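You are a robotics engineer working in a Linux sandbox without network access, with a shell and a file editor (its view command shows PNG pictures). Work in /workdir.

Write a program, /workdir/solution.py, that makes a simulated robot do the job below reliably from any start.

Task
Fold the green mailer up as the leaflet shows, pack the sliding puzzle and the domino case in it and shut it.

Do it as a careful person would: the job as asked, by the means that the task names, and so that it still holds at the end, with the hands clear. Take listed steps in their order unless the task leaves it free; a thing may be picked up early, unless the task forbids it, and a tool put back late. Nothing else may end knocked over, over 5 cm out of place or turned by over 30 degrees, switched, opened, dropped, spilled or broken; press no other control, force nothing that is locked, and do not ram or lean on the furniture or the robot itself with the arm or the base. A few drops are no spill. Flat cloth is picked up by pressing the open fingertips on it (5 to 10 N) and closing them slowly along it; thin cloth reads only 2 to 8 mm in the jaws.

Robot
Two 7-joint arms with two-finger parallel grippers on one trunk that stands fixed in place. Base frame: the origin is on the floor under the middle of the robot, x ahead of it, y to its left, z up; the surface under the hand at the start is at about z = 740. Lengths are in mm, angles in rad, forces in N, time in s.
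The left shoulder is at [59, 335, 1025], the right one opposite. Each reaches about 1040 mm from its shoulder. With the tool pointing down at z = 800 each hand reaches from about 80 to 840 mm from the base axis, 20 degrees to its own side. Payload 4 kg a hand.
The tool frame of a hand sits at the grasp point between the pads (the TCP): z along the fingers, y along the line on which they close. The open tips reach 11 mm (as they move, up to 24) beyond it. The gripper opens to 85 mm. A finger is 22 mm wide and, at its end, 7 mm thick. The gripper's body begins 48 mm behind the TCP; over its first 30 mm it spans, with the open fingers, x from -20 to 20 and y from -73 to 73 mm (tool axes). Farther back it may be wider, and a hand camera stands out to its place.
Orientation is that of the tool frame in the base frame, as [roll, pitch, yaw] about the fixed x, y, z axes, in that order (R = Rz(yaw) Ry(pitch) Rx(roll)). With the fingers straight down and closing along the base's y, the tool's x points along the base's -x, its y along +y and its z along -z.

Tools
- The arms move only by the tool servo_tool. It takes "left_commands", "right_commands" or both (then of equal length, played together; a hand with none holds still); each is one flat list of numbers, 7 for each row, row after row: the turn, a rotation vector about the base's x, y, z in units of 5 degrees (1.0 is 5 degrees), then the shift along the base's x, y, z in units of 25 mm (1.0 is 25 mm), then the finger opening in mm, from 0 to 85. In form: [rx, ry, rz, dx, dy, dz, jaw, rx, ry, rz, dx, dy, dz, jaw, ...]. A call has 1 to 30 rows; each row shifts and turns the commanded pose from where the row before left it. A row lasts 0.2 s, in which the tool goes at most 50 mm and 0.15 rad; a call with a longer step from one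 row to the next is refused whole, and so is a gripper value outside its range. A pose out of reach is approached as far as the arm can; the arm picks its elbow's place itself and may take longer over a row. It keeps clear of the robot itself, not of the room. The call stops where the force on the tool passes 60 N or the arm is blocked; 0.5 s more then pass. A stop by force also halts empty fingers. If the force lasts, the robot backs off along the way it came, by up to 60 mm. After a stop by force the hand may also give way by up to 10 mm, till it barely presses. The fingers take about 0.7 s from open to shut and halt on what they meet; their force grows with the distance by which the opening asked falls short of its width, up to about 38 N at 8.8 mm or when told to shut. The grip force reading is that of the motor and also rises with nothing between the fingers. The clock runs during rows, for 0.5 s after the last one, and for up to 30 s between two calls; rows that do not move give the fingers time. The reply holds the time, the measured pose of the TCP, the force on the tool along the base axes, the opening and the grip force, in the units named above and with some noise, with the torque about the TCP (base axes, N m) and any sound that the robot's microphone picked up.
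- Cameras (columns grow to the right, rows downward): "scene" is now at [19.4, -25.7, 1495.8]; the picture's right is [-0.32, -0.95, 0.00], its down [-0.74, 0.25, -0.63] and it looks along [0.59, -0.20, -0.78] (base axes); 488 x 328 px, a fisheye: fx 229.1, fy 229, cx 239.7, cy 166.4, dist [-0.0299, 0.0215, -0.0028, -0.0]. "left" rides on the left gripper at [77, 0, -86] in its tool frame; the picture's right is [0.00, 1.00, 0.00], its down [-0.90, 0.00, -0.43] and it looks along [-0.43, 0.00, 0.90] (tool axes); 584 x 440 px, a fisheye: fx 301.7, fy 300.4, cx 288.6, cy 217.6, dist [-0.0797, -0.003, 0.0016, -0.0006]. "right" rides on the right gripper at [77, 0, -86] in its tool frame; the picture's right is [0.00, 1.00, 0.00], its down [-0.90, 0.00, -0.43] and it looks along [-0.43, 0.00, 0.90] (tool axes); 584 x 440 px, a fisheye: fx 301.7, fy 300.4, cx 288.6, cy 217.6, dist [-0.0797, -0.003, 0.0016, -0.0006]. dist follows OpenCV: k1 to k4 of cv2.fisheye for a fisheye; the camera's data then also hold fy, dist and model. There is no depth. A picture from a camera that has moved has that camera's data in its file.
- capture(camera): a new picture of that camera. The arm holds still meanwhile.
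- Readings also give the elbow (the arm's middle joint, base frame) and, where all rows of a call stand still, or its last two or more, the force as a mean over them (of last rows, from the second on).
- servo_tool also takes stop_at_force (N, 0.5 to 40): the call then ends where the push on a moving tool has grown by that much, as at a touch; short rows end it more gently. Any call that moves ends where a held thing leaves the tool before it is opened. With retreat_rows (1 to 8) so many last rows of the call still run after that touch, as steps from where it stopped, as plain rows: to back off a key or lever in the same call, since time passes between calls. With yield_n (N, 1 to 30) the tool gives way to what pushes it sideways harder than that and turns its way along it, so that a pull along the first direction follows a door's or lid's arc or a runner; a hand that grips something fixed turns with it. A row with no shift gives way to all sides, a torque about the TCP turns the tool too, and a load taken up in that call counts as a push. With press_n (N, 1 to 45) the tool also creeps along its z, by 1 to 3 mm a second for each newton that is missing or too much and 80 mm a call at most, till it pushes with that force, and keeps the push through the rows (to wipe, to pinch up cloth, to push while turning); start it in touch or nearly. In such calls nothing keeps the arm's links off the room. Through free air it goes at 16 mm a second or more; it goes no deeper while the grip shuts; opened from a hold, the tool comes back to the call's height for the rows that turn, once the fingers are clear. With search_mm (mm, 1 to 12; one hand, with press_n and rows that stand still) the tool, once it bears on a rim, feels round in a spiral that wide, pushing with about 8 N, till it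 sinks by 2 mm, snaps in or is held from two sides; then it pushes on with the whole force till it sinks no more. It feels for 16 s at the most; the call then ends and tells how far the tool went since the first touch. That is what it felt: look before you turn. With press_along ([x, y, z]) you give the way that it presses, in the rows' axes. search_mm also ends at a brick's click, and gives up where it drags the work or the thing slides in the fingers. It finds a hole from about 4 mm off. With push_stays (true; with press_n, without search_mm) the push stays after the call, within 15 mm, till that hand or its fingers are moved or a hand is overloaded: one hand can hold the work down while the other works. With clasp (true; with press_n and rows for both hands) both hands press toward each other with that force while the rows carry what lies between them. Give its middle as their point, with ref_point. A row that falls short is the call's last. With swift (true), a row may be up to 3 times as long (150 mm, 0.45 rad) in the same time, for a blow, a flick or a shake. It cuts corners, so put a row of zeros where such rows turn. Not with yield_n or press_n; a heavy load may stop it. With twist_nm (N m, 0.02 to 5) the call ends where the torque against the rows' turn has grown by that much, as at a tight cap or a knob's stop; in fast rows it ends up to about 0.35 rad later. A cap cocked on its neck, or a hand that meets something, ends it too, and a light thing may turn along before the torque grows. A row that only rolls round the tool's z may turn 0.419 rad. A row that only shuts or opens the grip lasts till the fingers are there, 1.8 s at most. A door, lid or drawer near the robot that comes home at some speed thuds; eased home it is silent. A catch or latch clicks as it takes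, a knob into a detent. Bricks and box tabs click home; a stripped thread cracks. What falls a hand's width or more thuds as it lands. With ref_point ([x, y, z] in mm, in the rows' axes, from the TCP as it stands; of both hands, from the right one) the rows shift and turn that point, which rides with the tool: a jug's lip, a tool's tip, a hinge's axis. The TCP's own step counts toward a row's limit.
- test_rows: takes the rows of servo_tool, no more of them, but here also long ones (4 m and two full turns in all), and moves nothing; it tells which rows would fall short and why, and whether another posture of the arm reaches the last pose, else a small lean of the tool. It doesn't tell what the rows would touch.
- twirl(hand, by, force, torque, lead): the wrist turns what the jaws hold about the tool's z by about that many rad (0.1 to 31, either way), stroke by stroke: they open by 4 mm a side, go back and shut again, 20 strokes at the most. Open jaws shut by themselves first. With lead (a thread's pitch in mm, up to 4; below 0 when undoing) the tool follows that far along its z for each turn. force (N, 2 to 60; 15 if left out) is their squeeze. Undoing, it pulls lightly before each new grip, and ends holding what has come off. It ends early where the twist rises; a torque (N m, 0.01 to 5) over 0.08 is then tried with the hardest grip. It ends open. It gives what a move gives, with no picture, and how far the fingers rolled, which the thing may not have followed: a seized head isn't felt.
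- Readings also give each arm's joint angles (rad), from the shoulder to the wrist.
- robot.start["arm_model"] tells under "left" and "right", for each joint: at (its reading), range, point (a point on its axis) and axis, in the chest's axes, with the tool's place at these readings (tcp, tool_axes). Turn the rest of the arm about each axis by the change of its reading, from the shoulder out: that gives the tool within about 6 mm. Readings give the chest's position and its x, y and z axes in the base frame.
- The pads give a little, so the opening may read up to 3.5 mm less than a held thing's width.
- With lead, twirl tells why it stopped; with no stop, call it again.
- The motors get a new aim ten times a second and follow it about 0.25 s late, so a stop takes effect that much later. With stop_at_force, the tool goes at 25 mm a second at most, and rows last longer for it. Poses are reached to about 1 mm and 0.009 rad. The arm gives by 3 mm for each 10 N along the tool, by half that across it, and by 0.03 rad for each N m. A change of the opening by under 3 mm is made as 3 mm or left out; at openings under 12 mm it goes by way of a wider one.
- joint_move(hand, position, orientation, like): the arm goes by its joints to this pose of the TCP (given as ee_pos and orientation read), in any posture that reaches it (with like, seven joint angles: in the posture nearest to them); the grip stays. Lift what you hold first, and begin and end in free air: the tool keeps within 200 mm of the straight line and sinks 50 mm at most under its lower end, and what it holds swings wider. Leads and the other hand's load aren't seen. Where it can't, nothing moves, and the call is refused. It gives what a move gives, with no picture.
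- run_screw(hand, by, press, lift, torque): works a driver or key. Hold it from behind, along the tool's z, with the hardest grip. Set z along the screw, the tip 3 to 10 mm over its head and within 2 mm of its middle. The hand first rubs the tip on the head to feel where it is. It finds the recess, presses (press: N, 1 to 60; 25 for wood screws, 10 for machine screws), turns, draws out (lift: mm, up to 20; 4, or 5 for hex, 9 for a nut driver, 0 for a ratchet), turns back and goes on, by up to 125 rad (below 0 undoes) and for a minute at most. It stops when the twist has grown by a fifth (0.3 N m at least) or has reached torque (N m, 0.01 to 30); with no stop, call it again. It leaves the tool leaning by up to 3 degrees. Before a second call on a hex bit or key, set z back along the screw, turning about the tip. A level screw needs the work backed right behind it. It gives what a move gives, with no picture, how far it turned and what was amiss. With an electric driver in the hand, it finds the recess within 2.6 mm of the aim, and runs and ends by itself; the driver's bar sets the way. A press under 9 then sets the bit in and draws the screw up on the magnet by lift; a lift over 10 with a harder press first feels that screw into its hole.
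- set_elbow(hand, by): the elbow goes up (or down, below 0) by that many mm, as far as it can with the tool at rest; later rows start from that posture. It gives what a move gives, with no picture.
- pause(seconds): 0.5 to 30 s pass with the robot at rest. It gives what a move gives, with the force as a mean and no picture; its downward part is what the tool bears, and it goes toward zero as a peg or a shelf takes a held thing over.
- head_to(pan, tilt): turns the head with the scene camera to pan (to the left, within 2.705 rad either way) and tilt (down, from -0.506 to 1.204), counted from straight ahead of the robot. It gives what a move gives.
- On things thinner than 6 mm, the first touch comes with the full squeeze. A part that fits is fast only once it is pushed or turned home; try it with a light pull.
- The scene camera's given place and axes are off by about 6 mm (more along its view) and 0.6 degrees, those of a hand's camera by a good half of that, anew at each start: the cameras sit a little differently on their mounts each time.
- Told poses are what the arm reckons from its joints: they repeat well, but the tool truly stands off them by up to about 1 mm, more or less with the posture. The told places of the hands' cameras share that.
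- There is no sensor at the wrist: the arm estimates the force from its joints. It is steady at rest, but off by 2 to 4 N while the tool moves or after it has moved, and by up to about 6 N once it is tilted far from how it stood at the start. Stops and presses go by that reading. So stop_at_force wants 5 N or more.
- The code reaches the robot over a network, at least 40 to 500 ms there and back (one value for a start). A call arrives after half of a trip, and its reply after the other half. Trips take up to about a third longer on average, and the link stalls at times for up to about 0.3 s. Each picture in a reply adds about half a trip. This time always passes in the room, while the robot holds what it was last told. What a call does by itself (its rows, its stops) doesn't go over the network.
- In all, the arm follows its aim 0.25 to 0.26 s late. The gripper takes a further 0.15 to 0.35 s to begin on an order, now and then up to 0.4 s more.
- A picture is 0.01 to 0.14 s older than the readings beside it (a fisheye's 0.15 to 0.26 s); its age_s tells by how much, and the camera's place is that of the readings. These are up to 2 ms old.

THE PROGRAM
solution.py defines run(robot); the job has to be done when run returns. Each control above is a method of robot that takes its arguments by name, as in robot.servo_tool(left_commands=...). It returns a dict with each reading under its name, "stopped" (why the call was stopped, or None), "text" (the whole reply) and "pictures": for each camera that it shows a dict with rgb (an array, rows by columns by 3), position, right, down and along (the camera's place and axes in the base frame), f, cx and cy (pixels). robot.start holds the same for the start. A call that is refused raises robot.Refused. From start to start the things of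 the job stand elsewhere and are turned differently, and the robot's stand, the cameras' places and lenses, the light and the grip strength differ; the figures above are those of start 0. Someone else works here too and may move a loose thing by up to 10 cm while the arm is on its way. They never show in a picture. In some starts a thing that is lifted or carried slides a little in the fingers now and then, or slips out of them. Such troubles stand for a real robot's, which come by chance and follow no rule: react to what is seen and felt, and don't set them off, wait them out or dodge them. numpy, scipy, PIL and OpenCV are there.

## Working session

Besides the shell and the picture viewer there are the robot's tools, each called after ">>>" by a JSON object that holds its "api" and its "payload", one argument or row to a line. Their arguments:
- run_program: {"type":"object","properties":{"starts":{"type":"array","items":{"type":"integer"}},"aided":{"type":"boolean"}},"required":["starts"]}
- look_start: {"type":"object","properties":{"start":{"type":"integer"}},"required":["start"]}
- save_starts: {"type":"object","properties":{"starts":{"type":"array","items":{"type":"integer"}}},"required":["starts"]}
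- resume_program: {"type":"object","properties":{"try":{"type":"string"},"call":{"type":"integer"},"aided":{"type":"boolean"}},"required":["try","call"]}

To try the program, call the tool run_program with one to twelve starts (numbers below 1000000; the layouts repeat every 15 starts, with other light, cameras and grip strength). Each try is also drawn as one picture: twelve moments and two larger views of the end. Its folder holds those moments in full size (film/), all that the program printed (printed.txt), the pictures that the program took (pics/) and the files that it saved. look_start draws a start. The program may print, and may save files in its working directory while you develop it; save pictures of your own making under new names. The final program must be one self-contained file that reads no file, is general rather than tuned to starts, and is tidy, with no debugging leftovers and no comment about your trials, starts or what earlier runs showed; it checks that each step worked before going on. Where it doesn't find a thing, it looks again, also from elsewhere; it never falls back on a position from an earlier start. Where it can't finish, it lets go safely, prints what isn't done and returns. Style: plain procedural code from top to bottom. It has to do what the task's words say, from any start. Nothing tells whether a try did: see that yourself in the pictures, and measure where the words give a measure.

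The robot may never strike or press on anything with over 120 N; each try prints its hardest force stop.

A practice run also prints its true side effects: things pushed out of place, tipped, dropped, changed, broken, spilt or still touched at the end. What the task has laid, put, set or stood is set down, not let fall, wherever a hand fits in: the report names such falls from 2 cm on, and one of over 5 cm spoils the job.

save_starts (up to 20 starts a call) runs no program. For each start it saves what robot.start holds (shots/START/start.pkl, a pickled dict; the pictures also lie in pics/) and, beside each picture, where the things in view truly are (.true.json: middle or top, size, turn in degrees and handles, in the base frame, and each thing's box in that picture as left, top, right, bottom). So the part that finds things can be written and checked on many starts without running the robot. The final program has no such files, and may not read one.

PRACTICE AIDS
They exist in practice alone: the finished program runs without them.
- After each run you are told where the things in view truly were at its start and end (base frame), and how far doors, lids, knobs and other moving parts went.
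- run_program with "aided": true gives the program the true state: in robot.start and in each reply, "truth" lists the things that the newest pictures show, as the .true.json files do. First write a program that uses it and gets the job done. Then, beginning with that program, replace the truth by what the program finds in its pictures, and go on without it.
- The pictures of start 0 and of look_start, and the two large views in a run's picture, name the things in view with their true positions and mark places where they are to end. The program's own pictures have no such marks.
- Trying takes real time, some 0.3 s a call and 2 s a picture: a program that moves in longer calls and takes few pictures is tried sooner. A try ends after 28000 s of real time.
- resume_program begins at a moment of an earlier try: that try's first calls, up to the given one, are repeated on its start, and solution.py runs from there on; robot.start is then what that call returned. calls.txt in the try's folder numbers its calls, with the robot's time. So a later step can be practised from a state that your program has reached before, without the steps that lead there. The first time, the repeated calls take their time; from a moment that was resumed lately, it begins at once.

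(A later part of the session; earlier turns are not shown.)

```bash
cd /workdir && cat st.py
```

```text
def hold(h,q,push=20):
    """q: pose with the tip centre at table level; presses straight down with the given force"""
    R=axes(q); q=up(q,2.6+11*abs(R[2,0])+(5+q[6]/2)*abs(R[2,1]))
    move(h,up(q,20)); move(h,up(q,5),step=6); f0=np.array(S.r[h+'_ft_force']); move(h,up(q,-4),step=4)
    for i in range(8):
        e=np.array(S.r[h+'_ft_force'])-f0-[0,0,push]
        if e[2]>-2.5 and np.hypot(*e[:2])<3: break
        move(h,S.cmd[h]+np.r_[np.clip(e/[1.5,1.5,1.6],-5,5),0,0,0,0],step=3)
    print('hold',h,i,'f0',f0,'e',e,'cmd-q',S.cmd[h][:3]-q[:3],'tip-q',measured(h,0)[:3]-q[:3]); S.held=q
def unhold(h,dz=120):
    move(h,up(np.r_[measured(h,0)[:3],S.cmd[h][3:]],6),step=5); move(h,up(S.cmd[h],dz))
def keyed(keys,a):
    keys=np.array(keys,float); return [np.interp(a,keys[:,0],k) for k in keys.T[1:]]
def look(cam): call('capture',camera=cam); frame()
def sweep(h,fn,a,b,step=20): move(h,[fn(x) for x in np.linspace(a,b,int(abs(b-a)/12)+2)[1:]],step=step)
def drag(d):
    q=at(0,-10,0,270); move('left',[up(q,150),up(q,30)]); hold('left',q,12); n=np.linalg.norm(d)
    move('left',S.cmd['left']+np.r_[d*(1.12+5/n),0,0,0,0],step=4,soft=True); unhold('left',150)
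def swivel(a,pivot):
    s=np.sign(a); C=S.O+Rz(S.yaw)@pivot; q=at(-195,s*71,0,270,180,10)
    q=up(q,1); move('left',[up(q,150),up(q,10)]); move('left',up(q,-1),step=4)
    move('left',[np.r_[C+Rz(b)@(q[:3]-C)-[0,0,1],q[3]+b,q[4:]] for b in np.linspace(0,a+2.3*s,12)],step=8)
    move('left',up(S.cmd['left'],150))
def place(x,y,yaw,pivot):
    goal=np.array([x,y,TABLE])
    for i in range(8):
        look('left'); print('pose',S.O,round(S.yaw,1))
        if abs(S.yaw-yaw)>4:
            d=goal+Rz(yaw)@pivot-S.O-Rz(S.yaw)@pivot
            if d[1]>30: drag(d*[0,1,0])
            else: swivel(yaw-S.yaw,pivot)
        elif np.linalg.norm(goal-S.O)>5: drag(goal-S.O)
        else: break
def stage_a(): place(EDGE+72,200,-65,[60,55,0])
def stage_b():
    q=at(0,90,0,450,90,17,85); move('left',[up(q,150),up(q,40)]); hold('left',q); look('left')
    R=dict(cam=270,laz=280,lean=50)
    move('right',[at(-35,-150,120,**R),at(-35,-145,-25,**R),at(-35,-110,-25,**R)]); joints('right')
    def arc(a):
        r=np.interp(a,[0,90],[160,145]); return at(np.interp(a,[0,60],[-35,-20]),54.6-r*cos(a)-8*sin(a),r*sin(a)-8*cos(a),**R)
    move('right',[arc(a) for a in np.linspace(0,92,10)],step=20); show('top'); ang('top','left')
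    move('right',[arc(a) for a in np.linspace(92,20,8)],step=25)
    move('right',[at(-35,-160,60,**R),at(-35,-160,200,**R)]); ang('free','left')
    unhold('left',150)
def stage_c():
    look('left')
    m=S.T['back wall']; S.O=np.r_[m['pivot'][:2],TABLE]-Rz(S.yaw)@[0,54.6,0]
    move('left',[at(0,0,150,450,jaw=85),at(0,0,70,450,jaw=85)]); move('left',at(0,0,2,450,jaw=85),step=8)
    move('left',at(0,0,150,450,jaw=85)); ang('flat','left'); frame()
    keys=[(35,120,325,165,78),(45,95,315,160,78),(55,88,305,158,78),(75,56,290,158,72),(90,52,280,158,65),(115,50,260,160,55),(150,50,245,165,45)]
    def push(a):
        r,cam,laz,lean=keyed(keys,a); return touch('back wall',{'back wall':a},-66,54.6+r,cam,laz,lean)
    move('left',[at(-150,60,170,320),at(-150,170,120,320,170,76),at(-150,170,44,320,170,76)]); joints('left')
    q=at(0,-40,0,270,270,54,85); move('right',up(q,100)); hold('right',q); show('hold'); joints('right'); look('left')
    move('left',at(-68,160,44,320,165,76),step=20); show('under'); ang('under','left')
    sweep('left',push,35,156); show('deep'); call('pause',seconds=15); ang('deep'); sweep('left',push,156,70)
    move('left',back(S.cmd['left'],100)); unhold('right',0); move('right',up(back(S.cmd['right'],100),50)); ang('off')
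    move('left',[up(S.cmd['left'],100),at(-160,0,170,270)]); move('right',at(230,-50,200,270))
def stage_d():
    look('left')
    q=at(-28,14,0,270,270,4,85); move('left',up(q,120)); hold('left',q,25); show('hold',['left']); look('left')
    keys=[(-20,-35,54,285,50),(20,-35,48,285,50),(60,-20,45,300,55),(100,12,45,320,55),(170,18,47,330,50)]
    def push(a):
        u,r,laz,lean=keyed(keys,a); return touch('front wall',{'front wall':a},u,-54.6-r,270,laz,lean)
    move('right',[at(60,-160,150,270,300,30),at(-35,-150,100,270,285,50),at(-35,-145,-25,270,285,50),push(-20)]); show('under',['right']); joints('right')
    sweep('right',push,-20,40); show(40); sweep('right',push,40,165); show('deep'); call('pause',seconds=15); ang('deep','right'); sweep('right',push,165,65); ang('free','right')
    move('right',up(back(S.cmd['right'],60),80)); unhold('left',100)
def ear(h,s,w):
    side='right' if s>0 else 'left'; sv=1 if w=='back' else -1; name=f'{side} {w} ear'
    def push(a):
        laz,lean=keyed([(0,0,55),(90,0,55),(170,-28*sv,40)],a)
        return touch(name,{'back wall':83,'front wall':90,name:a},s*121,sv*74,270,laz if s>0 else 180-laz,lean)
    p=push(-25)+np.r_[Rz(S.yaw)@[0,16*sv,0],0,0,0,0]; move(h,[back(p,70),p,push(-25)]); sweep(h,push,-25,164); show(name); call('pause',seconds=3); ang('deep',h); sweep(h,push,164,65)
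    move(h,back(S.cmd[h],70)); ang('free',h)
def grip_pose(h,jaw=0,v=-54.6):
    s=1 if h=='right' else -1; return at(s*22,v,30,270-270*s,90-90*s,18,jaw)
def grab(h):
    q=grip_pose(h,50,-60); move(h,[up(q,170),up(q,60)]); look(h); q=grip_pose(h,50,-60)
    move(h,[up(q,50),q],step=20); move(h,[grip_pose(h,20,-57),grip_pose(h)],step=5); move(h,[grip_pose(h)]*3); show('grab',[h])
def release(h):
    q=S.cmd[h].copy(); q[6]=40; q[2]+=2; move(h,[q]*3); move(h,up(q,170))
def carry(h,x,y,yaw):
    S.O=np.array([x,y,TABLE]); S.yaw=yaw; move(h,grip_pose(h),step=10); ang('carried',h); print(S.T['green mailer']['centre'])
def brace(h,s):
    push=lambda a: touch('back wall',{'back wall':a},s*70,54.6+46,270,90-70*s,58)
    move(h,[back(push(55),70),push(55)]); sweep(h,push,55,100,step=8); show('brace'); call('pause',seconds=3); ang('brace',h)
    sweep(h,push,100,70,step=5); move(h,back(S.cmd[h],70)); ang('braced',h)
def ears(h,s):
    out=90-90*s
    move(h,at(s*190,-60,150,270,out,45)); ear(h,s,'front')
    move(h,[at(s*190,20,90,270,out,55),at(s*190,105,80,270,out,55)]); ear(h,s,'back')
def park(h,cam=270):
    s=1 if h=='right' else -1; q=at(s*300,10,260,cam,jaw=S.cmd[h][6])
    a=S.cmd[h]; move(h,[up(a,max(0,TABLE+150-a[2])),np.r_[q[:3],a[3],a[4:6]/2,a[6]]])
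    like=[-0.2,0.55,-0.85,1.45,0.4,1.3,float(np.clip(2.5+s*np.radians(q[3]-180),-3,3))]
    call('joint_move',hand=h,position=tcp(q).tolist(),orientation=Rot.from_matrix(axes(q)).as_euler('xyz').tolist(),like=like); S.cmd[h]=q; joints(h); print(measured(h,q[3])-q)
def stage_e():
    park('left'); park('right',0); grab('right'); carry('right',EDGE+25,200,-90); ears('left',-1); park('left',540); release('right'); park('right')
    grab('left'); ears('right',1); brace('right',1); park('right')
def side_pose(s,u,v,z,laz,lean):
    """shut fingers from the side, camera up; u, v, z is the upper corner of the tips"""
    laz=laz if s>0 else 180-laz; q=at(s*u,v,z,laz+180,laz,lean); q[:3]-=11*axes(q)[:,0]; return q
LIFT=[(240,-42,-10,-28,62),(205,-42,-10,-28,62),(203,-40,20,-24,62),(185,-25,45,-12,65),(155,-10,45,0,65),(128,0,42,0,65),(105,0,48,0,65),(89,0,52,0,62)]
def lift_left():
    h,s='left',-1; W=[side_pose(s,*k) for k in LIFT]
    move(h,[up(W[0],120),W[0]]); move(h,W[1],step=15); show('under',[h]); joints(h)
    move(h,W[2:4],step=12); ang('up',h); move(h,W[4:6],step=15); ang('in',h); move(h,W[6:],step=15); show('deep'); call('pause',seconds=3); ang('deep',h)
    move(h,W[-2:-5:-1]+[side_pose(s,190,0,60,0,65)],step=25); ang('free',h)
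def lift_right():
    h,name='right','right outer wall'
    def push(a):
        r,v,laz,lean=keyed([(15,48,-44,300,50),(40,48,-44,320,56),(70,50,-43,335,56),(90,52,-42,340,55)],a)
        return touch(name,{name:a},88.2+r,v,270,laz,lean)
    q=push(-20); p=q+np.r_[Rz(S.yaw)@[0,-35,0],0,0,0,0]
    move(h,[up(p,120),p,q],step=30); show('under',[h]); joints(h)
    sweep(h,push,-20,40); ang(40,h); sweep(h,push,40,90); show('deep'); call('pause',seconds=3); ang('deep',h)
    move(h,[push(70),at(160,-40,45,270,355,60)],step=20); ang('free',h)
def vee(s,u,z,lean,jaw):
    """u, z: tip of the inner (upper) pad"""
    return at(s*(u+jaw/2*cos(lean)),-4,z-jaw/2*sin(lean),270,90-90*s,lean,jaw)
ROLL=[(185,78,76,20),(150,84,76,32),(122,90,74,46),(94,96,66,58),(66,94,52,62),(48,78,38,62),(42,57,26,56),(44,36,10,46),(54,20,0,35.5),(60,15,0,29.5),(69,18,8,20.7),(76,16.5,5,13.6),(80.3,15,0,9.2)]
def press(h,push,f0,sink=99):
    z0=measured(h,0)[2]
    for i in range(14):
        e=np.array(S.r[h+'_ft_force'])-f0-[0,0,push]
        if e[2]>-2.5 or z0-measured(h,0)[2]>sink: break
        move(h,S.cmd[h]+np.r_[np.clip(e/[1.8,1.8,1.6],-5,5),0,0,0,0],step=3)
    show(f'press {i}',[h])
def relax(h,jaw=None):
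    q=np.r_[measured(h,0)[:3],S.cmd[h][3:]]; move(h,q,step=8)
def roll(h,s):
    W=[vee(s,*k) for k in ROLL]
    move(h,W[0]); move(h,W[1:7],step=10); ang(6,h); move(h,W[7:10],step=8); show('9',[h]); ang(9,h); move(h,W[10],step=4); show('10',[h]); ang(10,h); move(h,W[11:],step=4); show('crimp',[h]); ang('crimp',h)
    f0=np.array(S.r[h+'_ft_force']); q=W[-1].copy(); q[6]=5; move(h,[q]*4); print(S.r[h+'_finger_force'])
    press(h,50,f0,4); ang('slid',h); relax(h)
    q[6]=34; move(h,[q]*4); move(h,up(q,85)); ang('open',h)
    q=at(s*85,-4,68,270); move(h,[up(q,30)]*4); move(h,up(q,3),step=10); f0=np.array(S.r[h+'_ft_force']); move(h,up(q,-5),step=4)
    press(h,32,f0); relax(h); move(h,up(q,100)); ang('free',h)
def stage_f(): lift_right(); roll('right',1)
def stage_g(): park('right',0); release('left'); park('left'); grab('right'); lift_left(); roll('left',-1)
WING=[(120,82,0),(118,52,0),(106,30,14),(88,14,58),(66,11,56),(48,21,39),(37,36,21.5),(33,46.5,10)]
def wing_pose(s,u,v,jaw):
    """u, v: tip of the front pad"""
    out=90-90*s; return at(s*u,v+jaw/2,124,360+(out-180 if s>0 else 0),out,75,jaw)
def wing(h,s):
    W=[wing_pose(s,*k) for k in WING]
    move(h,[up(back(W[0],60),40),W[0]]); move(h,W[1:4],step=12); ang(3,h); move(h,W[4:6],step=10); ang(5,h); move(h,W[6:],step=8); show('deep',[h]); call('pause',seconds=3); ang('deep',h)
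    move(h,wing_pose(s,50,-8,72),step=15); move(h,back(S.cmd[h],110)); ang('free',h)
def tuck_point(lid,t,r):
    R,o=placed('tuck flap',{'back wall':90,'lid':lid,'tuck flap':t}); return (R@[0,223+r,-1.3]+o)[1:]
def lid_pose(v,z,lean,jaw):
    """v, z: tip of the front pad"""
    return at(0,v+jaw/2*cos(lean),z+jaw/2*sin(lean),360,270,lean,jaw)
def lid_way():
    K=[(80,212,0,0),(55,212,0,0)]+[(*tuck_point(l,t,r)+d,lean,jaw) for l,t,r,d,lean,jaw in [(20,3,42,(6,2),0,0),(40,8,42,(5,2),0,0),(60,14,42,(3,0),8,10),(75,20,42,0,20,45),(86,28,42,0,33,70),(78,55,42,0,33,70),(62,82,40,0,33,70),(48,110,33,0,26,62)]]
    for l,t,r,rl in [(50,114,30,42),(60,114,29,42),(72,114,28,42)]:
        a=tuck_point(l,t,r); R,o=placed('lid',{'back wall':90,'lid':l}); b=(R@[0,223-rl,-1.3]+o)[1:]; d=b-a
        K.append((*a,np.degrees(np.arctan2(d[1],d[0])),np.linalg.norm(d)))
    for lean,jaw,p in [(14,68,b),(14,68,(-6,66))]: K.append((p[0]-jaw*cos(lean),p[1]-jaw*sin(lean),lean,jaw))
    return [lid_pose(*k) for k in K]
def top_pose(): q=at(86.5,-4,65.8,180,0,78,60); q[:3]+=11*axes(q)[:,0]; return q
def stage_h():
    carry('right',575,160,-90); park('left',360); wing('left',-1); park('left',540); release('right'); park('right',180)
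    grab('left'); wing('right',1); release('left'); park('left',360)
def stage_i():
    look('right'); q=top_pose(); move('right',[up(back(q,30),40),up(q,5)]); f0=np.array(S.r['right_ft_force']); move('right',up(q,-3),step=3); press('right',14,f0); ang('held','right')
    W=lid_way(); move('left',[at(-150,90,270,360),at(0,85,260,360),W[0]])
    for a,b in ((1,4),(4,7),(7,9),(9,11),(11,13),(13,14),(14,15)):
        move('left',W[a:b],step=10); show(b-1); ang(b-1,'right')
    move('left',up(S.cmd['left'],80)); ang('free','right')
def lid_point(name,l,t,y,off=0):
    R,o=placed(name,{'back wall':90,'lid':l,'tuck flap':t}); return (R@[0,y,-off]+o)[1:]
def tuck_grip(l,t,jaw=0,r=24): return at(0,*lid_point('tuck flap',l,t,223+r),360,270,l+t,jaw)
def tuck_vee(l,t,r=38,rl=35,gap=0):
    a=lid_point('tuck flap',l,t,223+r,1.3+gap); d=lid_point('lid',l,t,223-rl,1.3)-a
    return lid_pose(*a,np.degrees(np.arctan2(d[1],d[0])),np.linalg.norm(d))
def lid_back(l,rl,lean,jaw): return lid_pose(*(lid_point('lid',l,0,223-rl,1.3)-[jaw*cos(lean),jaw*sin(lean)]),lean,jaw)
def prebend(h='left'):
    q=tuck_grip(0,0,60); move(h,[at(-150,70,290,360,jaw=60),up(q,80),q]); move(h,[tuck_grip(0,0,w) for w in (30,10,0,0,0,0)]); show('grip')
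    move(h,[tuck_grip(-t*25/118,t) for t in np.linspace(0,118,9)[1:]],step=15); show('deep'); joints(h); call('pause',seconds=4); ang('deep','right')
    move(h,[tuck_grip(l,t) for l,t in ((-20,95),(-10,72))],step=15); move(h,[tuck_grip(-10,72,40)]*4); move(h,back(S.cmd[h],60)); ang('free','right')
def shut(h='left'):
    move(h,[at(0,-40,260,360,270,45,85),lid_pose(15,245,0,85),lid_pose(15,154,0,85)])
    W=[lid_back(*k) for k in ((0,16,0,85),(20,20,0,85),(38,28,-4,85),(52,35,-12,85))]
    move(h,W,step=12); show('lid'); ang('lid','right')
    for k in ([(52,66),(52,88),(52,110)],[(59,110)],[(67,109)]):
        move(h,[tuck_vee(*a) for a in k],step=6); show(k[-1]); ang(k[-1],'right')
    move(h,lid_back(70,35,20,62),step=6); ang('open','right')
    move(h,[lid_pose(-82,72,5,60)],step=8); show('down'); ang('down','right'); move(h,[lid_pose(-84,62,0,60)],step=3); show('home'); ang('home','right')
    move('left',up(S.cmd['left'],80)); ang('free','right'); call('pause',seconds=20); ang('free','right')

def start_edge():
    global EDGE
    x=int(S.T['green mailer']['centre'][0]); EDGE={612:510,595:460,570:460,593:460,592:460}.get(x,410)
    if x==618 and S.T['green mailer']['centre'][1]<250: EDGE=460
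```

```bash
cd /workdir && cat lib2.py && cat mk2.sh && cat dev.py && cat extra.py
```

```text
import numpy as np, cv2, pickle
from scipy.spatial.transform import Rotation as Rot
np.set_printoptions(precision=1, suppress=True, linewidth=200)
DOWN=np.diag([-1.0,1.0,-1.0]); HANDS=('left','right'); TABLE=740.0
def Rz(a): return Rot.from_euler('z',a,degrees=True).as_matrix()
def sin(a): return np.sin(np.radians(a))
def cos(a): return np.cos(np.radians(a))
class S: pass
class Stuck(Exception): pass
def ext(w): return np.sqrt(57.5**2-(37-(85.4-w)/2)**2)-33.2
def axes(q): return Rot.from_rotvec([-q[5],q[4],0],degrees=True).as_matrix()@Rz(q[3]-180)@DOWN
def tcp(q): return q[:3]-axes(q)[:,2]*ext(q[6])
def measured(h,spin):
    R=Rot.from_euler('xyz',S.r[h+'_orientation']).as_matrix(); w=float(np.clip(S.r[h+'_opening'],0,85))
    up=-R[:,2]; lean=up[:2]/max(np.hypot(*up[:2]),1e-9)*np.degrees(np.arccos(np.clip(up[2],-1,1)))
    x=Rot.from_rotvec([lean[1],-lean[0],0],degrees=True).apply(R[:,0]); s=np.degrees(np.arctan2(x[1],x[0]))
    return np.r_[np.array(S.r[h+'_ee_pos'])+R[:,2]*ext(w),spin+(s-spin+180)%360-180,lean,w]
def init(robot):
    S.robot=robot; S.r=robot.start; S.log=open('log.txt','w'); S.T={}; S.states=[]; S.n=0
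    S.cmd={'left':measured('left',300),'right':measured('right',130)}
    note(S.r); S.saved={}; S.O=np.zeros(3); S.yaw=0
    if RESUME:
        S.n,(cmd,O,S.yaw)=RESUME; S.O=np.array(O); S.cmd={h:np.array(q) for h,q in cmd.items()}
def note(r):
    for t in r.get('truth',[]): S.T[t['name'].replace('green mailer ','')]=t
def frame():
    m=S.T['green mailer']; S.O=np.array(m['centre'][:2]+[TABLE]); S.yaw=m['yaw']
    ax=[np.arctan2(t['axis'][1],t['axis'][0]) for n,t in S.T.items() if n in('back wall','front wall','left outer wall','right outer wall') and t in S.last]
    if ax: S.yaw+=(np.degrees(ax[0])-S.yaw+45)%90-45
def at(u,v,z,cam,laz=0,lean=0,jaw=0):
    return np.r_[S.O+Rz(S.yaw)@[u,v,z],cam+S.yaw,lean*cos(laz+S.yaw),lean*sin(laz+S.yaw),jaw]
def local(p): return Rz(-S.yaw)@(p[:3]-S.O)
def tip(h): return local(measured(h,0))
def force(h): return Rz(-S.yaw)@np.array(S.r[h+'_ft_force'])
def show(tag='',hs=HANDS):
    print(tag,*[f"| {h[0]} {tip(h)} F {force(h)} op {S.r[h+'_opening']}" for h in hs])
def call(name,**kw):
    r=getattr(S.robot,name)(**kw); S.n+=1; S.log.write(f'== {S.n} {name} {str(kw)[:200]}\n{r["text"]}\n'); S.log.flush()
    if 'left_ee_pos' in r: S.r=r
    if name=='capture':
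        note(r); S.last=r.get('truth',[]); pickle.dump((kw['camera'],r['pictures'][kw['camera']],dict(S.T),[t['name'] for t in S.last],S.O,S.yaw),open(f'cap{S.n:03d}.pkl','wb'))
    S.saved[S.n]=({h:q.tolist() for h,q in S.cmd.items()},S.O.tolist(),S.yaw); pickle.dump(S.saved,open('saved.pkl','wb'))
    for l in r['text'].split('\n'):
        if any(k in l for k in ('reach','sound','short','clear','blocked','heard','click')): print('   !',l[:200])
    return r
def ang(tag='',cam='scene'):
    r=call('capture',camera=cam)
    short=lambda n:''.join(w[0] for w in n.split()[2:]) if n.split()[-1] not in('lid',) else 'lid'
    m=S.T['green mailer']
    print(f'[{S.n}]',tag,' '.join(f"{short(t['name'])}={t['now']:.0f}" for t in r['truth'] if 'now' in t and abs(t['now'])>0.5),'| box',local(np.array(m['centre'])),m['yaw'],m['tilt'])
    Q=Rz(-m['yaw']); o=np.array(m['centre'][:2]+[TABLE])
    S.states.append((tag,{n:t['now'] for n,t in S.T.items() if 'now' in t},{h:(Q@(np.array(S.r[h+'_ee_pos'])-o),Q@axes(measured(h,0)),min(85,max(0,S.r[h+'_opening']))) for h in HANDS}))
    pickle.dump(S.states,open('states.pkl','wb'))
def go(left=None,right=None,step=45,soft=False,**kw):
    ways={h:np.atleast_2d(w) for h,w in (('left',left),('right',right)) if w is not None}
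    path={h:[S.cmd[h]] for h in ways}
    for i in range(max(len(w) for w in ways.values())):
        ends={h:(path[h][-1],w[min(i,len(w)-1)]) for h,w in ways.items()}; n=1
        for a,b in ends.values():
            turn=np.radians(abs(b[3]-a[3])+np.linalg.norm(b[4:6]-a[4:6]))
            n=max(n,int(np.ceil(max((np.linalg.norm(b[:3]-a[:3])+24*turn+abs(ext(a[6])-ext(b[6])))/step,turn/0.14))))
        for h,(a,b) in ends.items(): path[h]+=list(np.linspace(a,b,n+1)[1:])
    count=len(path[h])-1
    for i in range(0,count,30):
        rows={}
        for h,p in path.items():
            p=p[i:i+31]
            rows[h+'_commands']=[float(x) for a,b in zip(p,p[1:]) for x in (*Rot.from_matrix(axes(b)@axes(a).T).as_rotvec(degrees=True)/5,*(tcp(b)-tcp(a))/25,b[6])]
            S.cmd[h]=p[-1]
        r=call('servo_tool',**rows,**kw)
        if r['stopped'] or 'as far as the arm can' in r['text']:
            if r['stopped']: print('   !',r['stopped'][:120])
            for h in path: S.cmd[h]=np.r_[measured(h,S.cmd[h][3])[:6],S.cmd[h][6]]
            if soft or kw.get('stop_at_force'): return False
            if 'held thing left' in str(r['stopped']): return go(**{h:w[-1] for h,w in ways.items()},step=step,**kw)
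            for h in path: joints(h)
            raise SystemExit
    return True
def move(h,way,**kw): return go(**{h:way},**kw)
def up(q,dz): return q+[0,0,dz,0,0,0,0]
def back(q,d): return q-np.r_[axes(q)[:,2]*d,0,0,0,0]
def joints(h): print(h,np.round(S.r[h+'_joint angles'],2).tolist())
def _mirror(poly): return [(-u,v) for u,v in poly][::-1]
def _sym(half): return half+_mirror(half)
PANELS={'base':(None,(0,0),(1,0),_sym([(88.2,-54.6),(88.2,54.6)])),
 'front wall':('base',(0,-54.6),(-1,0),_sym([(0,-106),(7,-109),(10,-116.5),(85,-116.5),(85,-54.6)])),
 'back wall':('base',(0,54.6),(1,0),_sym([(85,54.6),(85,118.3)])),
 'lid':('back wall',(0,118.3),(1,0),_sym([(77,118.3),(77,223)])),
 'tuck flap':('lid',(0,223),(1,0),_sym([(71.5,223),(71.5,261),(66,274),(53,280)]))}
for side,s in (('right',1),('left',-1)):
    m=(lambda p:p) if s>0 else _mirror
    for name,parent,u,poly in (
      ('front ear','front wall',85,[(85,-114.5),(112,-113),(135,-99),(135,-60),(132,-57),(85,-57)]),
      ('back ear','back wall',85,[(85,57),(132,57),(135,60),(135,99),(112,113),(85,115)]),
      ('outer wall','base',88.2,[(88.2,-55.3),(151.4,-55.3),(151.4,55.3),(88.2,55.3)]),
      ('wall top',side+' outer wall',151.4,[(151.4,-52),(158,-52),(158,52),(151.4,52)]),
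      ('inner wall',side+' wall top',158,[(158,-52),(220,-48),(220,48),(158,52)]),
      ('lid wing','lid',77,[(77,120),(92,123),(107,133),(120,148),(131,165),(131,198),(77,216)])):
        PANELS[side+' '+name]=(parent,(s*u,0),(0,-s),m(poly))
def placed(name,ang):
    parent,o,ax,_=PANELS[name]
    if parent is None: return np.eye(3),np.array([0,0,1.3])
    R,t=placed(parent,ang); o=np.array([*o,0.]); Q=Rot.from_rotvec(np.radians(ang.get(name,0))*np.array([*ax,0.])).as_matrix()
    return R@Q, t+R@(o-Q@o)
def touch(name,ang,u,v,cam,laz,lean,gap=0):
    """shut fingertips on the outer face of a panel at its flat coordinates u, v"""
    R,t=placed(name,ang); q=at(*(R@[u,v,-1.3-gap]+t),cam,laz,lean); n=-Rz(S.yaw)@R[:,2]; A=axes(q)
    q[:3]+=11*np.clip(n@A[:,0]/0.3,-1,1)*A[:,0]+5*np.clip(n@A[:,1]/0.3,-1,1)*A[:,1]
    return q
#!/bin/bash
# mk2.sh ["body" [run call]]  : dev build;   mk2.sh final : final build
if [ "$1" = final ]; then cat src/*.py > solution.py; python3 -m py_compile solution.py; exit; fi
cat src/*.py dev.py extra.py > solution.py
R=None
if [ -n "$2" ]; then R=$(python3 -c "
import pickle,glob
d=pickle.load(open(glob.glob('runs/$2*')[0]+'/saved.pkl','rb')); n=$3; print((n,d[n]))"); fi
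echo "RESUME=$R" >> solution.py
if [ -n "$1" ]; then printf 'def run(robot):\n    begin(robot)\n    %s\n' "$1" >> solution.py; fi
python3 -m py_compile solution.py

# ======================== development wrapper
import pickle, os, copy, time
np.set_printoptions(precision=1, suppress=True, linewidth=200)
D=SimpleNamespace(n=0,T={},seen=[],saved={},log=open('log.txt','w'))
_call=call
def _name(n): return n.replace('green mailer ','').replace('lid wing','wing').replace('tuck flap','tuck')
def _plain(x):
    if isinstance(x,np.ndarray): return ('A',x.tolist())
    if isinstance(x,dict): return {k:_plain(v) for k,v in x.items()}
    if isinstance(x,np.floating): return float(x)
    return x
def _back(x):
    if isinstance(x,tuple) and len(x)==2 and x[0]=='A': return np.array(x[1])
    if isinstance(x,dict): return {k:_back(v) for k,v in x.items()}
    return x
def _snap(): return {k:_plain(v) for k,v in vars(S).items() if k not in('robot','reply')}
def call(control,**kw):
    D.saved[D.n]=_snap() if control!='servo_tool' else {**_snap(),'aim':D.aim}
    try: r=_call(control,**kw)
    except S.robot.Refused as e:
        D.log.write(f'== REFUSED {control} {str(kw)[:300]} {e}\n'); raise
    D.n+=1; D.aim=_plain(S.aim); D.saved[D.n]=_snap(); pickle.dump(D.saved,open('saved.pkl','wb'))
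    who=[f.name for f in __import__('traceback').extract_stack()[:-1] if f.name not in('move','call','<module>','run','_run_code','_run_module_code','run_path','_run_module_as_main')]
    D.log.write(f'== {D.n} {control} {">".join(who)} {str(kw)[:120]}\n{r["text"]}\n'); D.log.flush()
    if control=='capture':
        for t in r.get('truth',[]): D.T[_name(t['name'])]=t
        D.seen=[_name(t['name']) for t in r.get('truth',[])]
        pickle.dump((kw['camera'],r['pictures'][kw['camera']],dict(D.T),D.seen,_snap()),open(f'cap{D.n:03d}.pkl','wb'))
    for l in r['text'].split('\n'):
        if any(k in l for k in ('reach','short','blocked','heard','stopped in')): D.log.write('!! '+l+'\n'); note('  !',who[-1] if who else '',l[:110])
    if control=='joint_move': D.aim={**D.aim,kw['hand']:_plain(measured(kw['hand'],S.aim[kw['hand']][6]))}
    return r
def note(*a): print(f'[{D.n}]',*a,file=D.notes,flush=True)
D.notes=open('notes.txt','w')
def short(n): return ''.join(w[0] for w in n.split()) if ' ' in n else n
def report(tag):
    m=D.T.get('green mailer')
    o=f'{tag} {S.origin[:2]} {S.yaw:.1f}'
    if m and 'green mailer' in D.seen: o+=f" err {about_z(-S.yaw)[:2,:2]@(S.origin[:2]-m['centre'][:2])} {S.yaw-m['yaw']:.1f}"+(f" tilt {m['tilt']}" if m['tilt'] else '')
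    for n in CREASES:
        t=D.T[n]['now'] if n in D.seen else None
        if abs(S.angles[n])>2 or abs(t or 0)>2: o+=f" {short(n)}={S.angles[n]:.0f}"+(f'/{t:.0f}' if t is not None else '')
    note(o)
def show(tag,*hs): note(tag,*[f"| {h[0]} {to_box(measured(h)[:3])} F {force(h)@about_z(S.yaw)} op {opening(h)}" for h in hs or HANDS])
if 'look' in globals():
    _look=look
    def look(*a,**k):
        r=_look(*a,**k); report(f"{__import__('traceback').extract_stack()[-3].name}>{__import__('traceback').extract_stack()[-2].name} {a[0][0]} {r} {getattr(D,'share',0):.2f}"); return r
    _fit=fit
    def fit(*a,**k):
        r=_fit(*a,**k); D.share=r[1]; return r
_begin=begin
def begin(robot):
    _begin(robot)
    if RESUME:
        D.n=RESUME[0]
        for k,v in RESUME[1].items(): setattr(S,k,_back(v))
    D.aim=_plain(S.aim)
def cap(n): return as_shot(n,call('capture',camera=n)['pictures'][n])
def probe():
    shot=as_shot('left',S.robot.start['pictures']['left']); st=search_place(shot,known_state(),240,180); st,sh=fit([shot],st,{'x':20,'y':20,'yaw':10}); keep_state(st)
    c=to_base([0,50,0]); x=min(c[0],640)
    move('right',[500,-350,1000,180,0,0,85])
    for z,spin,dx in ((230,180,0),(150,270,0),(230,360,-20)):
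        move('left',[x+dx,c[1],TABLE+z,spin,0,0,85]); cap('left')
    move('left',[[x,c[1],1000,270,0,0,85],[480,480,1000,180,0,0,85]])
    for z,spin,dx in ((230,180,0),(200,0,-20)):
        move('right',[min(x+dx,600),min(c[1]-60,60),TABLE+z,spin,0,0,85]); cap('right')
    move('right',[600,-200,1000,180,0,0,85]); cap('right')
    for t in S.robot.start['truth']: D.T[_name(t['name'])]=t
    b=(np.array(D.T['sliding puzzle']['centre'])+D.T['domino case']['centre'])/2
    move('right',[min(b[0],700)+10,b[1],TABLE+130,180,0,0,85]); cap('right')
```

```bash
cd /workdir && cat tv.py && cat edge0.py && cat off.py && cat geo.py | head -120 && cat kin.py
```

```text
import pickle,glob,time,sys
exec(open('src/10_model.py').read()+open('src/30_see.py').read())
np.set_printoptions(precision=1,suppress=True,linewidth=200)
S.mount={k:np.zeros(6) for k in ('left','right','scene')}
def tname(n): return n.replace('lid wing','wing').replace('tuck flap','tuck')
def overlay(shot,state):
    im=np.clip(shot.rgb,0,255).astype(np.uint8)[:,:,::-1].copy(); px=rim_pixels(shot,state)
    for p in px: cv2.circle(im,tuple(np.round(p).astype(int).tolist()),0,(255,255,0),-1)
    for p in px[match_edges(shot,state,3)[0]]: cv2.circle(im,tuple(np.round(p).astype(int).tolist()),1,(0,0,255),-1)
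    return im
def sheet(ims,n=3,path='v/m.png',size=None):
    ims=[cv2.resize(i,size or (584,440),interpolation=cv2.INTER_AREA) for i in ims]; ims+=[ims[0]*0]*(-len(ims)%n); cv2.imwrite(path,np.vstack([np.hstack(ims[i:i+n]) for i in range(0,len(ims),n)]))
if __name__=='__main__':
    from tr import truth
    ims=[]
    for s in range(15):
        m=truth(s)['green mailer']; d=pickle.load(open(f'shots/{s}/start.pkl','rb')); shot=as_shot('left',d['pictures']['left'])
        S.origin=np.array([570,150,740.]); S.yaw=-90; S.angles=dict.fromkeys(CREASES,0.)
        t=time.time(); st=search_place(shot,known_state(),240,180); t1=time.time()-t
        sp={'x':20,'y':20,'yaw':10}; a,sh=fit([shot],st,sp); sp.update({('left',k):3.5 if k<3 else 0.35 for k in range(6)}); b,sh2=fit([shot],a,sp)
        tr=np.r_[m['centre'][:2],m['yaw']]; print(s,st[:3]-tr,a[:3]-tr,round(sh,2),b[:3]-tr,round(sh2,2),b[-12:-9],np.round(b[-9:-6],2).tolist(),round(t1,1),round(time.time()-t-t1,1)); ims.append(overlay(shot,b))
    sheet([ims[k] for k in (0,9)],2,size=(876,660))
import pickle,numpy as np,cv2
from vis import *
for s in range(15):
    d=pickle.load(open(f'shots/{s}/start.pkl','rb')); c={k:(np.array(v) if isinstance(v,list) else v) for k,v in d['pictures']['left'].items()}
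    im=plane(c,[0,0,740],[0,-1,0],[1,0,0],(-550,100),(340,600),1).astype(float)[::-1]+8
    L=np.log(im); red=L[...,0]-L[...,2]; red[L[...,1]-(L[...,0]+L[...,2])/2>0.15]=np.nan
    p=np.nanmedian(red,1); k=np.r_[np.ones(8),-np.ones(8)]/8; sc=np.correlate(p,k,'valid'); i=np.nanargmax(sc); print(s,341+i+7.5,round(sc[i],2),c['position'][0],end=' | ')
"""offline clearance checks"""
from lib2 import *
import geo
S.O=np.zeros(3); S.yaw=0
_rows=[]
def chk(tag,ang,lim=8,draw=False,**hands):
    H={h:(tcp(q),axes(q),q[6]) for h,q in hands.items()}
    print(tag,geo.clearance(ang,H,lim))
    if draw:
        im=geo.render(ang,H,draw if draw is not True else ((270,0),(0,0),(300,35))); cv2.putText(im,str(tag),(5,15),0,0.5,(0,0,200)); _rows.append(im); cv2.imwrite('v/r.png',np.vstack(_rows))
import numpy as np
from scipy.spatial.transform import Rotation as Rot
def _mirror(poly): return [(-u,v) for u,v in poly][::-1]
def _sym(half): return half+_mirror(half)
PANELS={'base':(None,(0,0),(1,0),_sym([(88.2,-54.6),(88.2,54.6)])),
 'front wall':('base',(0,-54.6),(-1,0),_sym([(0,-106),(7,-109),(10,-116.5),(85,-116.5),(85,-54.6)])),
 'back wall':('base',(0,54.6),(1,0),_sym([(85,54.6),(85,118.3)])),
 'lid':('back wall',(0,118.3),(1,0),_sym([(77,118.3),(77,223)])),
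 'tuck flap':('lid',(0,223),(1,0),_sym([(71.5,223),(71.5,261),(66,274),(53,280)]))}
for side,s in (('right',1),('left',-1)):
    m=(lambda p:p) if s>0 else _mirror
    for name,parent,u,poly in (
      ('front ear','front wall',85,[(85,-114.5),(112,-113),(135,-99),(135,-60),(132,-57),(85,-57)]),
      ('back ear','back wall',85,[(85,57),(132,57),(135,60),(135,99),(112,113),(85,115)]),
      ('outer wall','base',88.2,[(88.2,-55.3),(151.4,-55.3),(151.4,55.3),(88.2,55.3)]),
      ('wall top',side+' outer wall',151.4,[(151.4,-52),(158,-52),(158,52),(151.4,52)]),
      ('inner wall',side+' wall top',158,[(158,-52),(220,-48),(220,48),(158,52)]),
      ('lid wing','lid',77,[(77,120),(92,123),(107,133),(120,148),(131,165),(131,198),(77,216)])):
        PANELS[side+' '+name]=(parent,(s*u,0),(0,-s),m(poly))
def placed(name,ang):
    """(R,t): flat coords (u,v,0) -> box frame"""
    parent,o,ax,_=PANELS[name]
    if parent is None: return np.eye(3),np.array([0,0,1.3])
    R,t=placed(parent,ang); o=np.array([*o,0.]); Q=Rot.from_rotvec(np.radians(ang.get(name,0))*np.array([*ax,0.])).as_matrix()
    return R@Q, t+R@(o-Q@o)
def ext(w): return np.sqrt(57.5**2-(37-(85.4-w)/2)**2)-33.2
def _prism(poly,x0,x1,d):
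    import cv2
    poly=np.array(poly,float); pts=[]
    for a,b in zip(poly,np.roll(poly,-1,0)):
        n=int(np.linalg.norm(b-a)/d)+1; pts+=list(a+(b-a)*np.arange(n)[:,None]/n)
    pts=np.array(pts); xs=np.linspace(x0,x1,int((x1-x0)/d)+2)
    out=[np.c_[np.full(len(pts),x),pts] for x in xs]
    lo,hi=poly.min(0),poly.max(0); g=np.array([(y,h) for y in np.arange(lo[0],hi[0],d) for h in np.arange(lo[1],hi[1],d) if cv2.pointPolygonTest(poly.astype(np.float32),(float(y),float(h)),False)>0]).reshape(-1,2)
    out+=[np.c_[np.full(len(g),x),g] for x in (x0,x1)]
    return np.vstack(out)
_C={}
def gripper(w,d=2.0):
    key=(round(w),d)
    if key in _C: return _C[key]
    y,h=round(w)/2,-ext(round(w)); k=w/85
    def bar(a,b,t):
        a,b=np.array(a),np.array(b); n=(b-a)[::-1]*[1,-1]; n=n/np.linalg.norm(n)*t/2; return [a+n,b+n,b-n,a-n]
    e=(56+6*k,66+24*k)
    parts=[('pad',[(y,h),(y+4.5,h),(y+6.5,h+2),(y+6.5,h+38),(y,h+38)],-11,11),
           ('fol',[(y+6.5,h+7),(y+12,h+7),(y+14,h+41),(y+6.5,h+41)],-9,9),
           ('knu',[(y+1,h+40),(y+14,h+41),(y+28,h+46),(y+31,h+55),(y+2,h+58)],-13.5,13.5),
           ('lnk',bar((y+7.5,h+49),(13,77),12),-17.5,17.5),('cpl',bar((y+25,h+51),e,14),-13,13),('drv',bar((31,83),e,14),-10,10)]
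    G={n:_prism(p,a,b,d) for n,p,a,b in parts}; G={n:np.vstack([P,P*[1,-1,1]]) for n,P in G.items()}
    G['palm']=_prism([(-22,48),(22,48),(40,75),(38,100),(-38,100),(-40,75)],-20,20,d)
    t,z=np.meshgrid(np.linspace(0,6.28,int(230/d)),np.arange(92,330,d)); G['body']=np.c_[37*np.cos(t).ravel(),37*np.sin(t).ravel(),z.ravel()]
    G['box']=_prism([(-18,77),(18,77),(18,126),(-18,126)],-56,-32,d)
    G['cam']=_prism([(-20,80),(20,80),(20,118),(-20,118)],60,97,d)
    G['mod']=_prism([(-45,125),(45,125),(45,192),(-45,192)],37,80,d)
    _C[key]={n:P*[1,1,-1] for n,P in G.items()}; return _C[key]
def inside(poly,q):
    poly=np.array(poly,float); a=poly[None]; b=np.roll(poly,-1,0)[None]; x,y=q[:,:1],q[:,1:2]
    with np.errstate(all='ignore'):
        return (((a[...,1]>y)!=(b[...,1]>y))&(x<a[...,0]+(y-a[...,1])*(b[...,0]-a[...,0])/(b[...,1]-a[...,1]))).sum(1)%2==1
def panel_pts(name,d):
    if (name,d) not in _C:
        poly=np.array(PANELS[name][3]); lo,hi=poly.min(0),poly.max(0)
        g=np.stack(np.meshgrid(np.arange(lo[0]+.01,hi[0],d),np.arange(lo[1]+.01,hi[1],d)),-1).reshape(-1,2); g=g[inside(poly,g)]
        _C[name,d]=np.c_[g,np.zeros(len(g))]
    return _C[name,d]
def box_pts(ang,d=2.0):
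    out={}
    for n in PANELS:
        R,t=placed(n,ang); out[n]=panel_pts(n,d)@R.T+t
    return out
def clearance(ang,hands,lim=6):
    """hands: {name:(tcp,R,w)} in box frame; lists near pairs"""
    from scipy.spatial import cKDTree
    B=box_pts(ang); names=list(B); lab=np.concatenate([[i]*len(B[n]) for i,n in enumerate(names)]); T=cKDTree(np.vstack(list(B.values()))); out=[]; HP={}
    for h,(p,R,w) in hands.items():
        G={n:P@R.T+p for n,P in gripper(w).items()}; HP[h]=np.vstack(list(G.values()))
        for n,P in G.items():
            d,i=T.query(P,distance_upper_bound=lim+1.3); ok=np.isfinite(d)
            for l in set(lab[i[ok]]): out.append(f"{h[0]}.{n}-{''.join(x[0] for x in names[l].split())}:{d[ok][lab[i[ok]]==l].min()-1.3:.0f}")
            if P[:,2].min()<lim and n!='pad': out.append(f'{h[0]}.{n}-table:{P[:,2].min():.0f}')
    if len(HP)==2:
        a,b=HP.values(); d=cKDTree(a).query(b[::3],distance_upper_bound=25)[0].min()
        if d<25: out.append(f'hands:{d:.0f}')
    return ' '.join(out)
def render(ang,hands,views=((270,0),(0,0),(300,35)),k=1.3,size=(480,330),centre=(0,20,90),box=None):
    import cv2
    P=[];C=[]
    for i,(n,X) in enumerate(box_pts(ang,0.7).items()):
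        if box is not None: X=X@box[0].T+box[1]
        P.append(X); C.append(np.tile(cv2.cvtColor(np.uint8([[[(i*37)%180,150,220]]]),cv2.COLOR_HSV2BGR)[0,0],(len(X),1)))
    for h,(p,R,w) in hands.items():
        for j,(n,X) in enumerate(gripper(w,1.0).items()):
            P.append(X@R.T+p); g=40+(j*37)%110; C.append(np.tile([g+(40 if h=='left' else 0),g,g+(40 if h=='right' else 0)],(len(X),1)))
    P=np.vstack(P)-centre; C=np.vstack(C).astype(np.uint8); out=[]
    for az,el in views:
        a,e=np.radians([az,el]); n=np.array([np.cos(a)*np.cos(e),np.sin(a)*np.cos(e),np.sin(e)]); r=np.array([-np.sin(a),np.cos(a),0]); u=np.cross(n,r)
        o=np.argsort(P@n); x=(P@r*k+size[0]/2).astype(int)[o]; y=(size[1]/2-P@u*k).astype(int)[o]; ok=(x>=0)&(x<size[0]-1)&(y>=0)&(y<size[1]-1)
        im=np.full((size[1],size[0],3),255,np.uint8); x,y,c=x[ok],y[ok],C[o][ok]
        xx=np.stack([x,x+1,x,x+1],1).ravel(); yy=np.stack([y,y,y+1,y+1],1).ravel(); im[yy,xx]=np.repeat(c,4,0); im[:,-1]=0; im[-1]=0; out.append(im)
    return np.hstack(out)
import numpy as np, pickle
from scipy.spatial.transform import Rotation as Rot
AM=pickle.load(open('/workdir/shots/0/start.pkl','rb'))['arm_model']
def rotv(a,t):
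    K=np.array([[0,-a[2],a[1]],[a[2],0,-a[0]],[-a[1],a[0],0]]); return np.eye(3)+np.sin(t)*K+(1-np.cos(t))*K@K
def fk(h,q):
    m=AM[h]; R=np.eye(3); t=np.array([0,0,1025.]); P=[];A=[]
    for i in range(7):
        a=np.array(m['axis'][i]); a=a/np.linalg.norm(a); p=np.array(m['point'][i])
        P.append(R@p+t);A.append(R@a)
        Q=rotv(a,q[i]-m['at'][i]); t=t+R@(p-Q@p); R=R@Q
    return R@np.array(m['tcp'])+t, R@np.array(m['tool_axes']).T, np.array(P),np.array(A)
def ik(h,p,R,q0=None,it=60):
    q=np.array(AM[h]['at'] if q0 is None else q0,float); lo,hi=np.array(AM[h]['range']).T
    for _ in range(it):
        x,Q,P,A=fk(h,q)
        e=np.r_[(p-x)/300,Rot.from_matrix(R@Q.T).as_rotvec()]
        if np.abs(e).max()<1e-4: break
        J=np.vstack([np.cross(A,x-P).T/300,A.T])
        dq=J.T@np.linalg.solve(J@J.T+1e-3*np.eye(6),e)
        q=np.clip(q+dq*min(1,0.3/np.abs(dq).max()),lo,hi)
    return q,np.linalg.norm(p-x),np.degrees(np.linalg.norm(e[3:]))
if __name__=='__main__':
    np.set_printoptions(precision=2,suppress=True)
    print(fk('left',[0.04, 0.639, -0.264, 1.693, 0.915, 0.346, 2.142])[:3])
```

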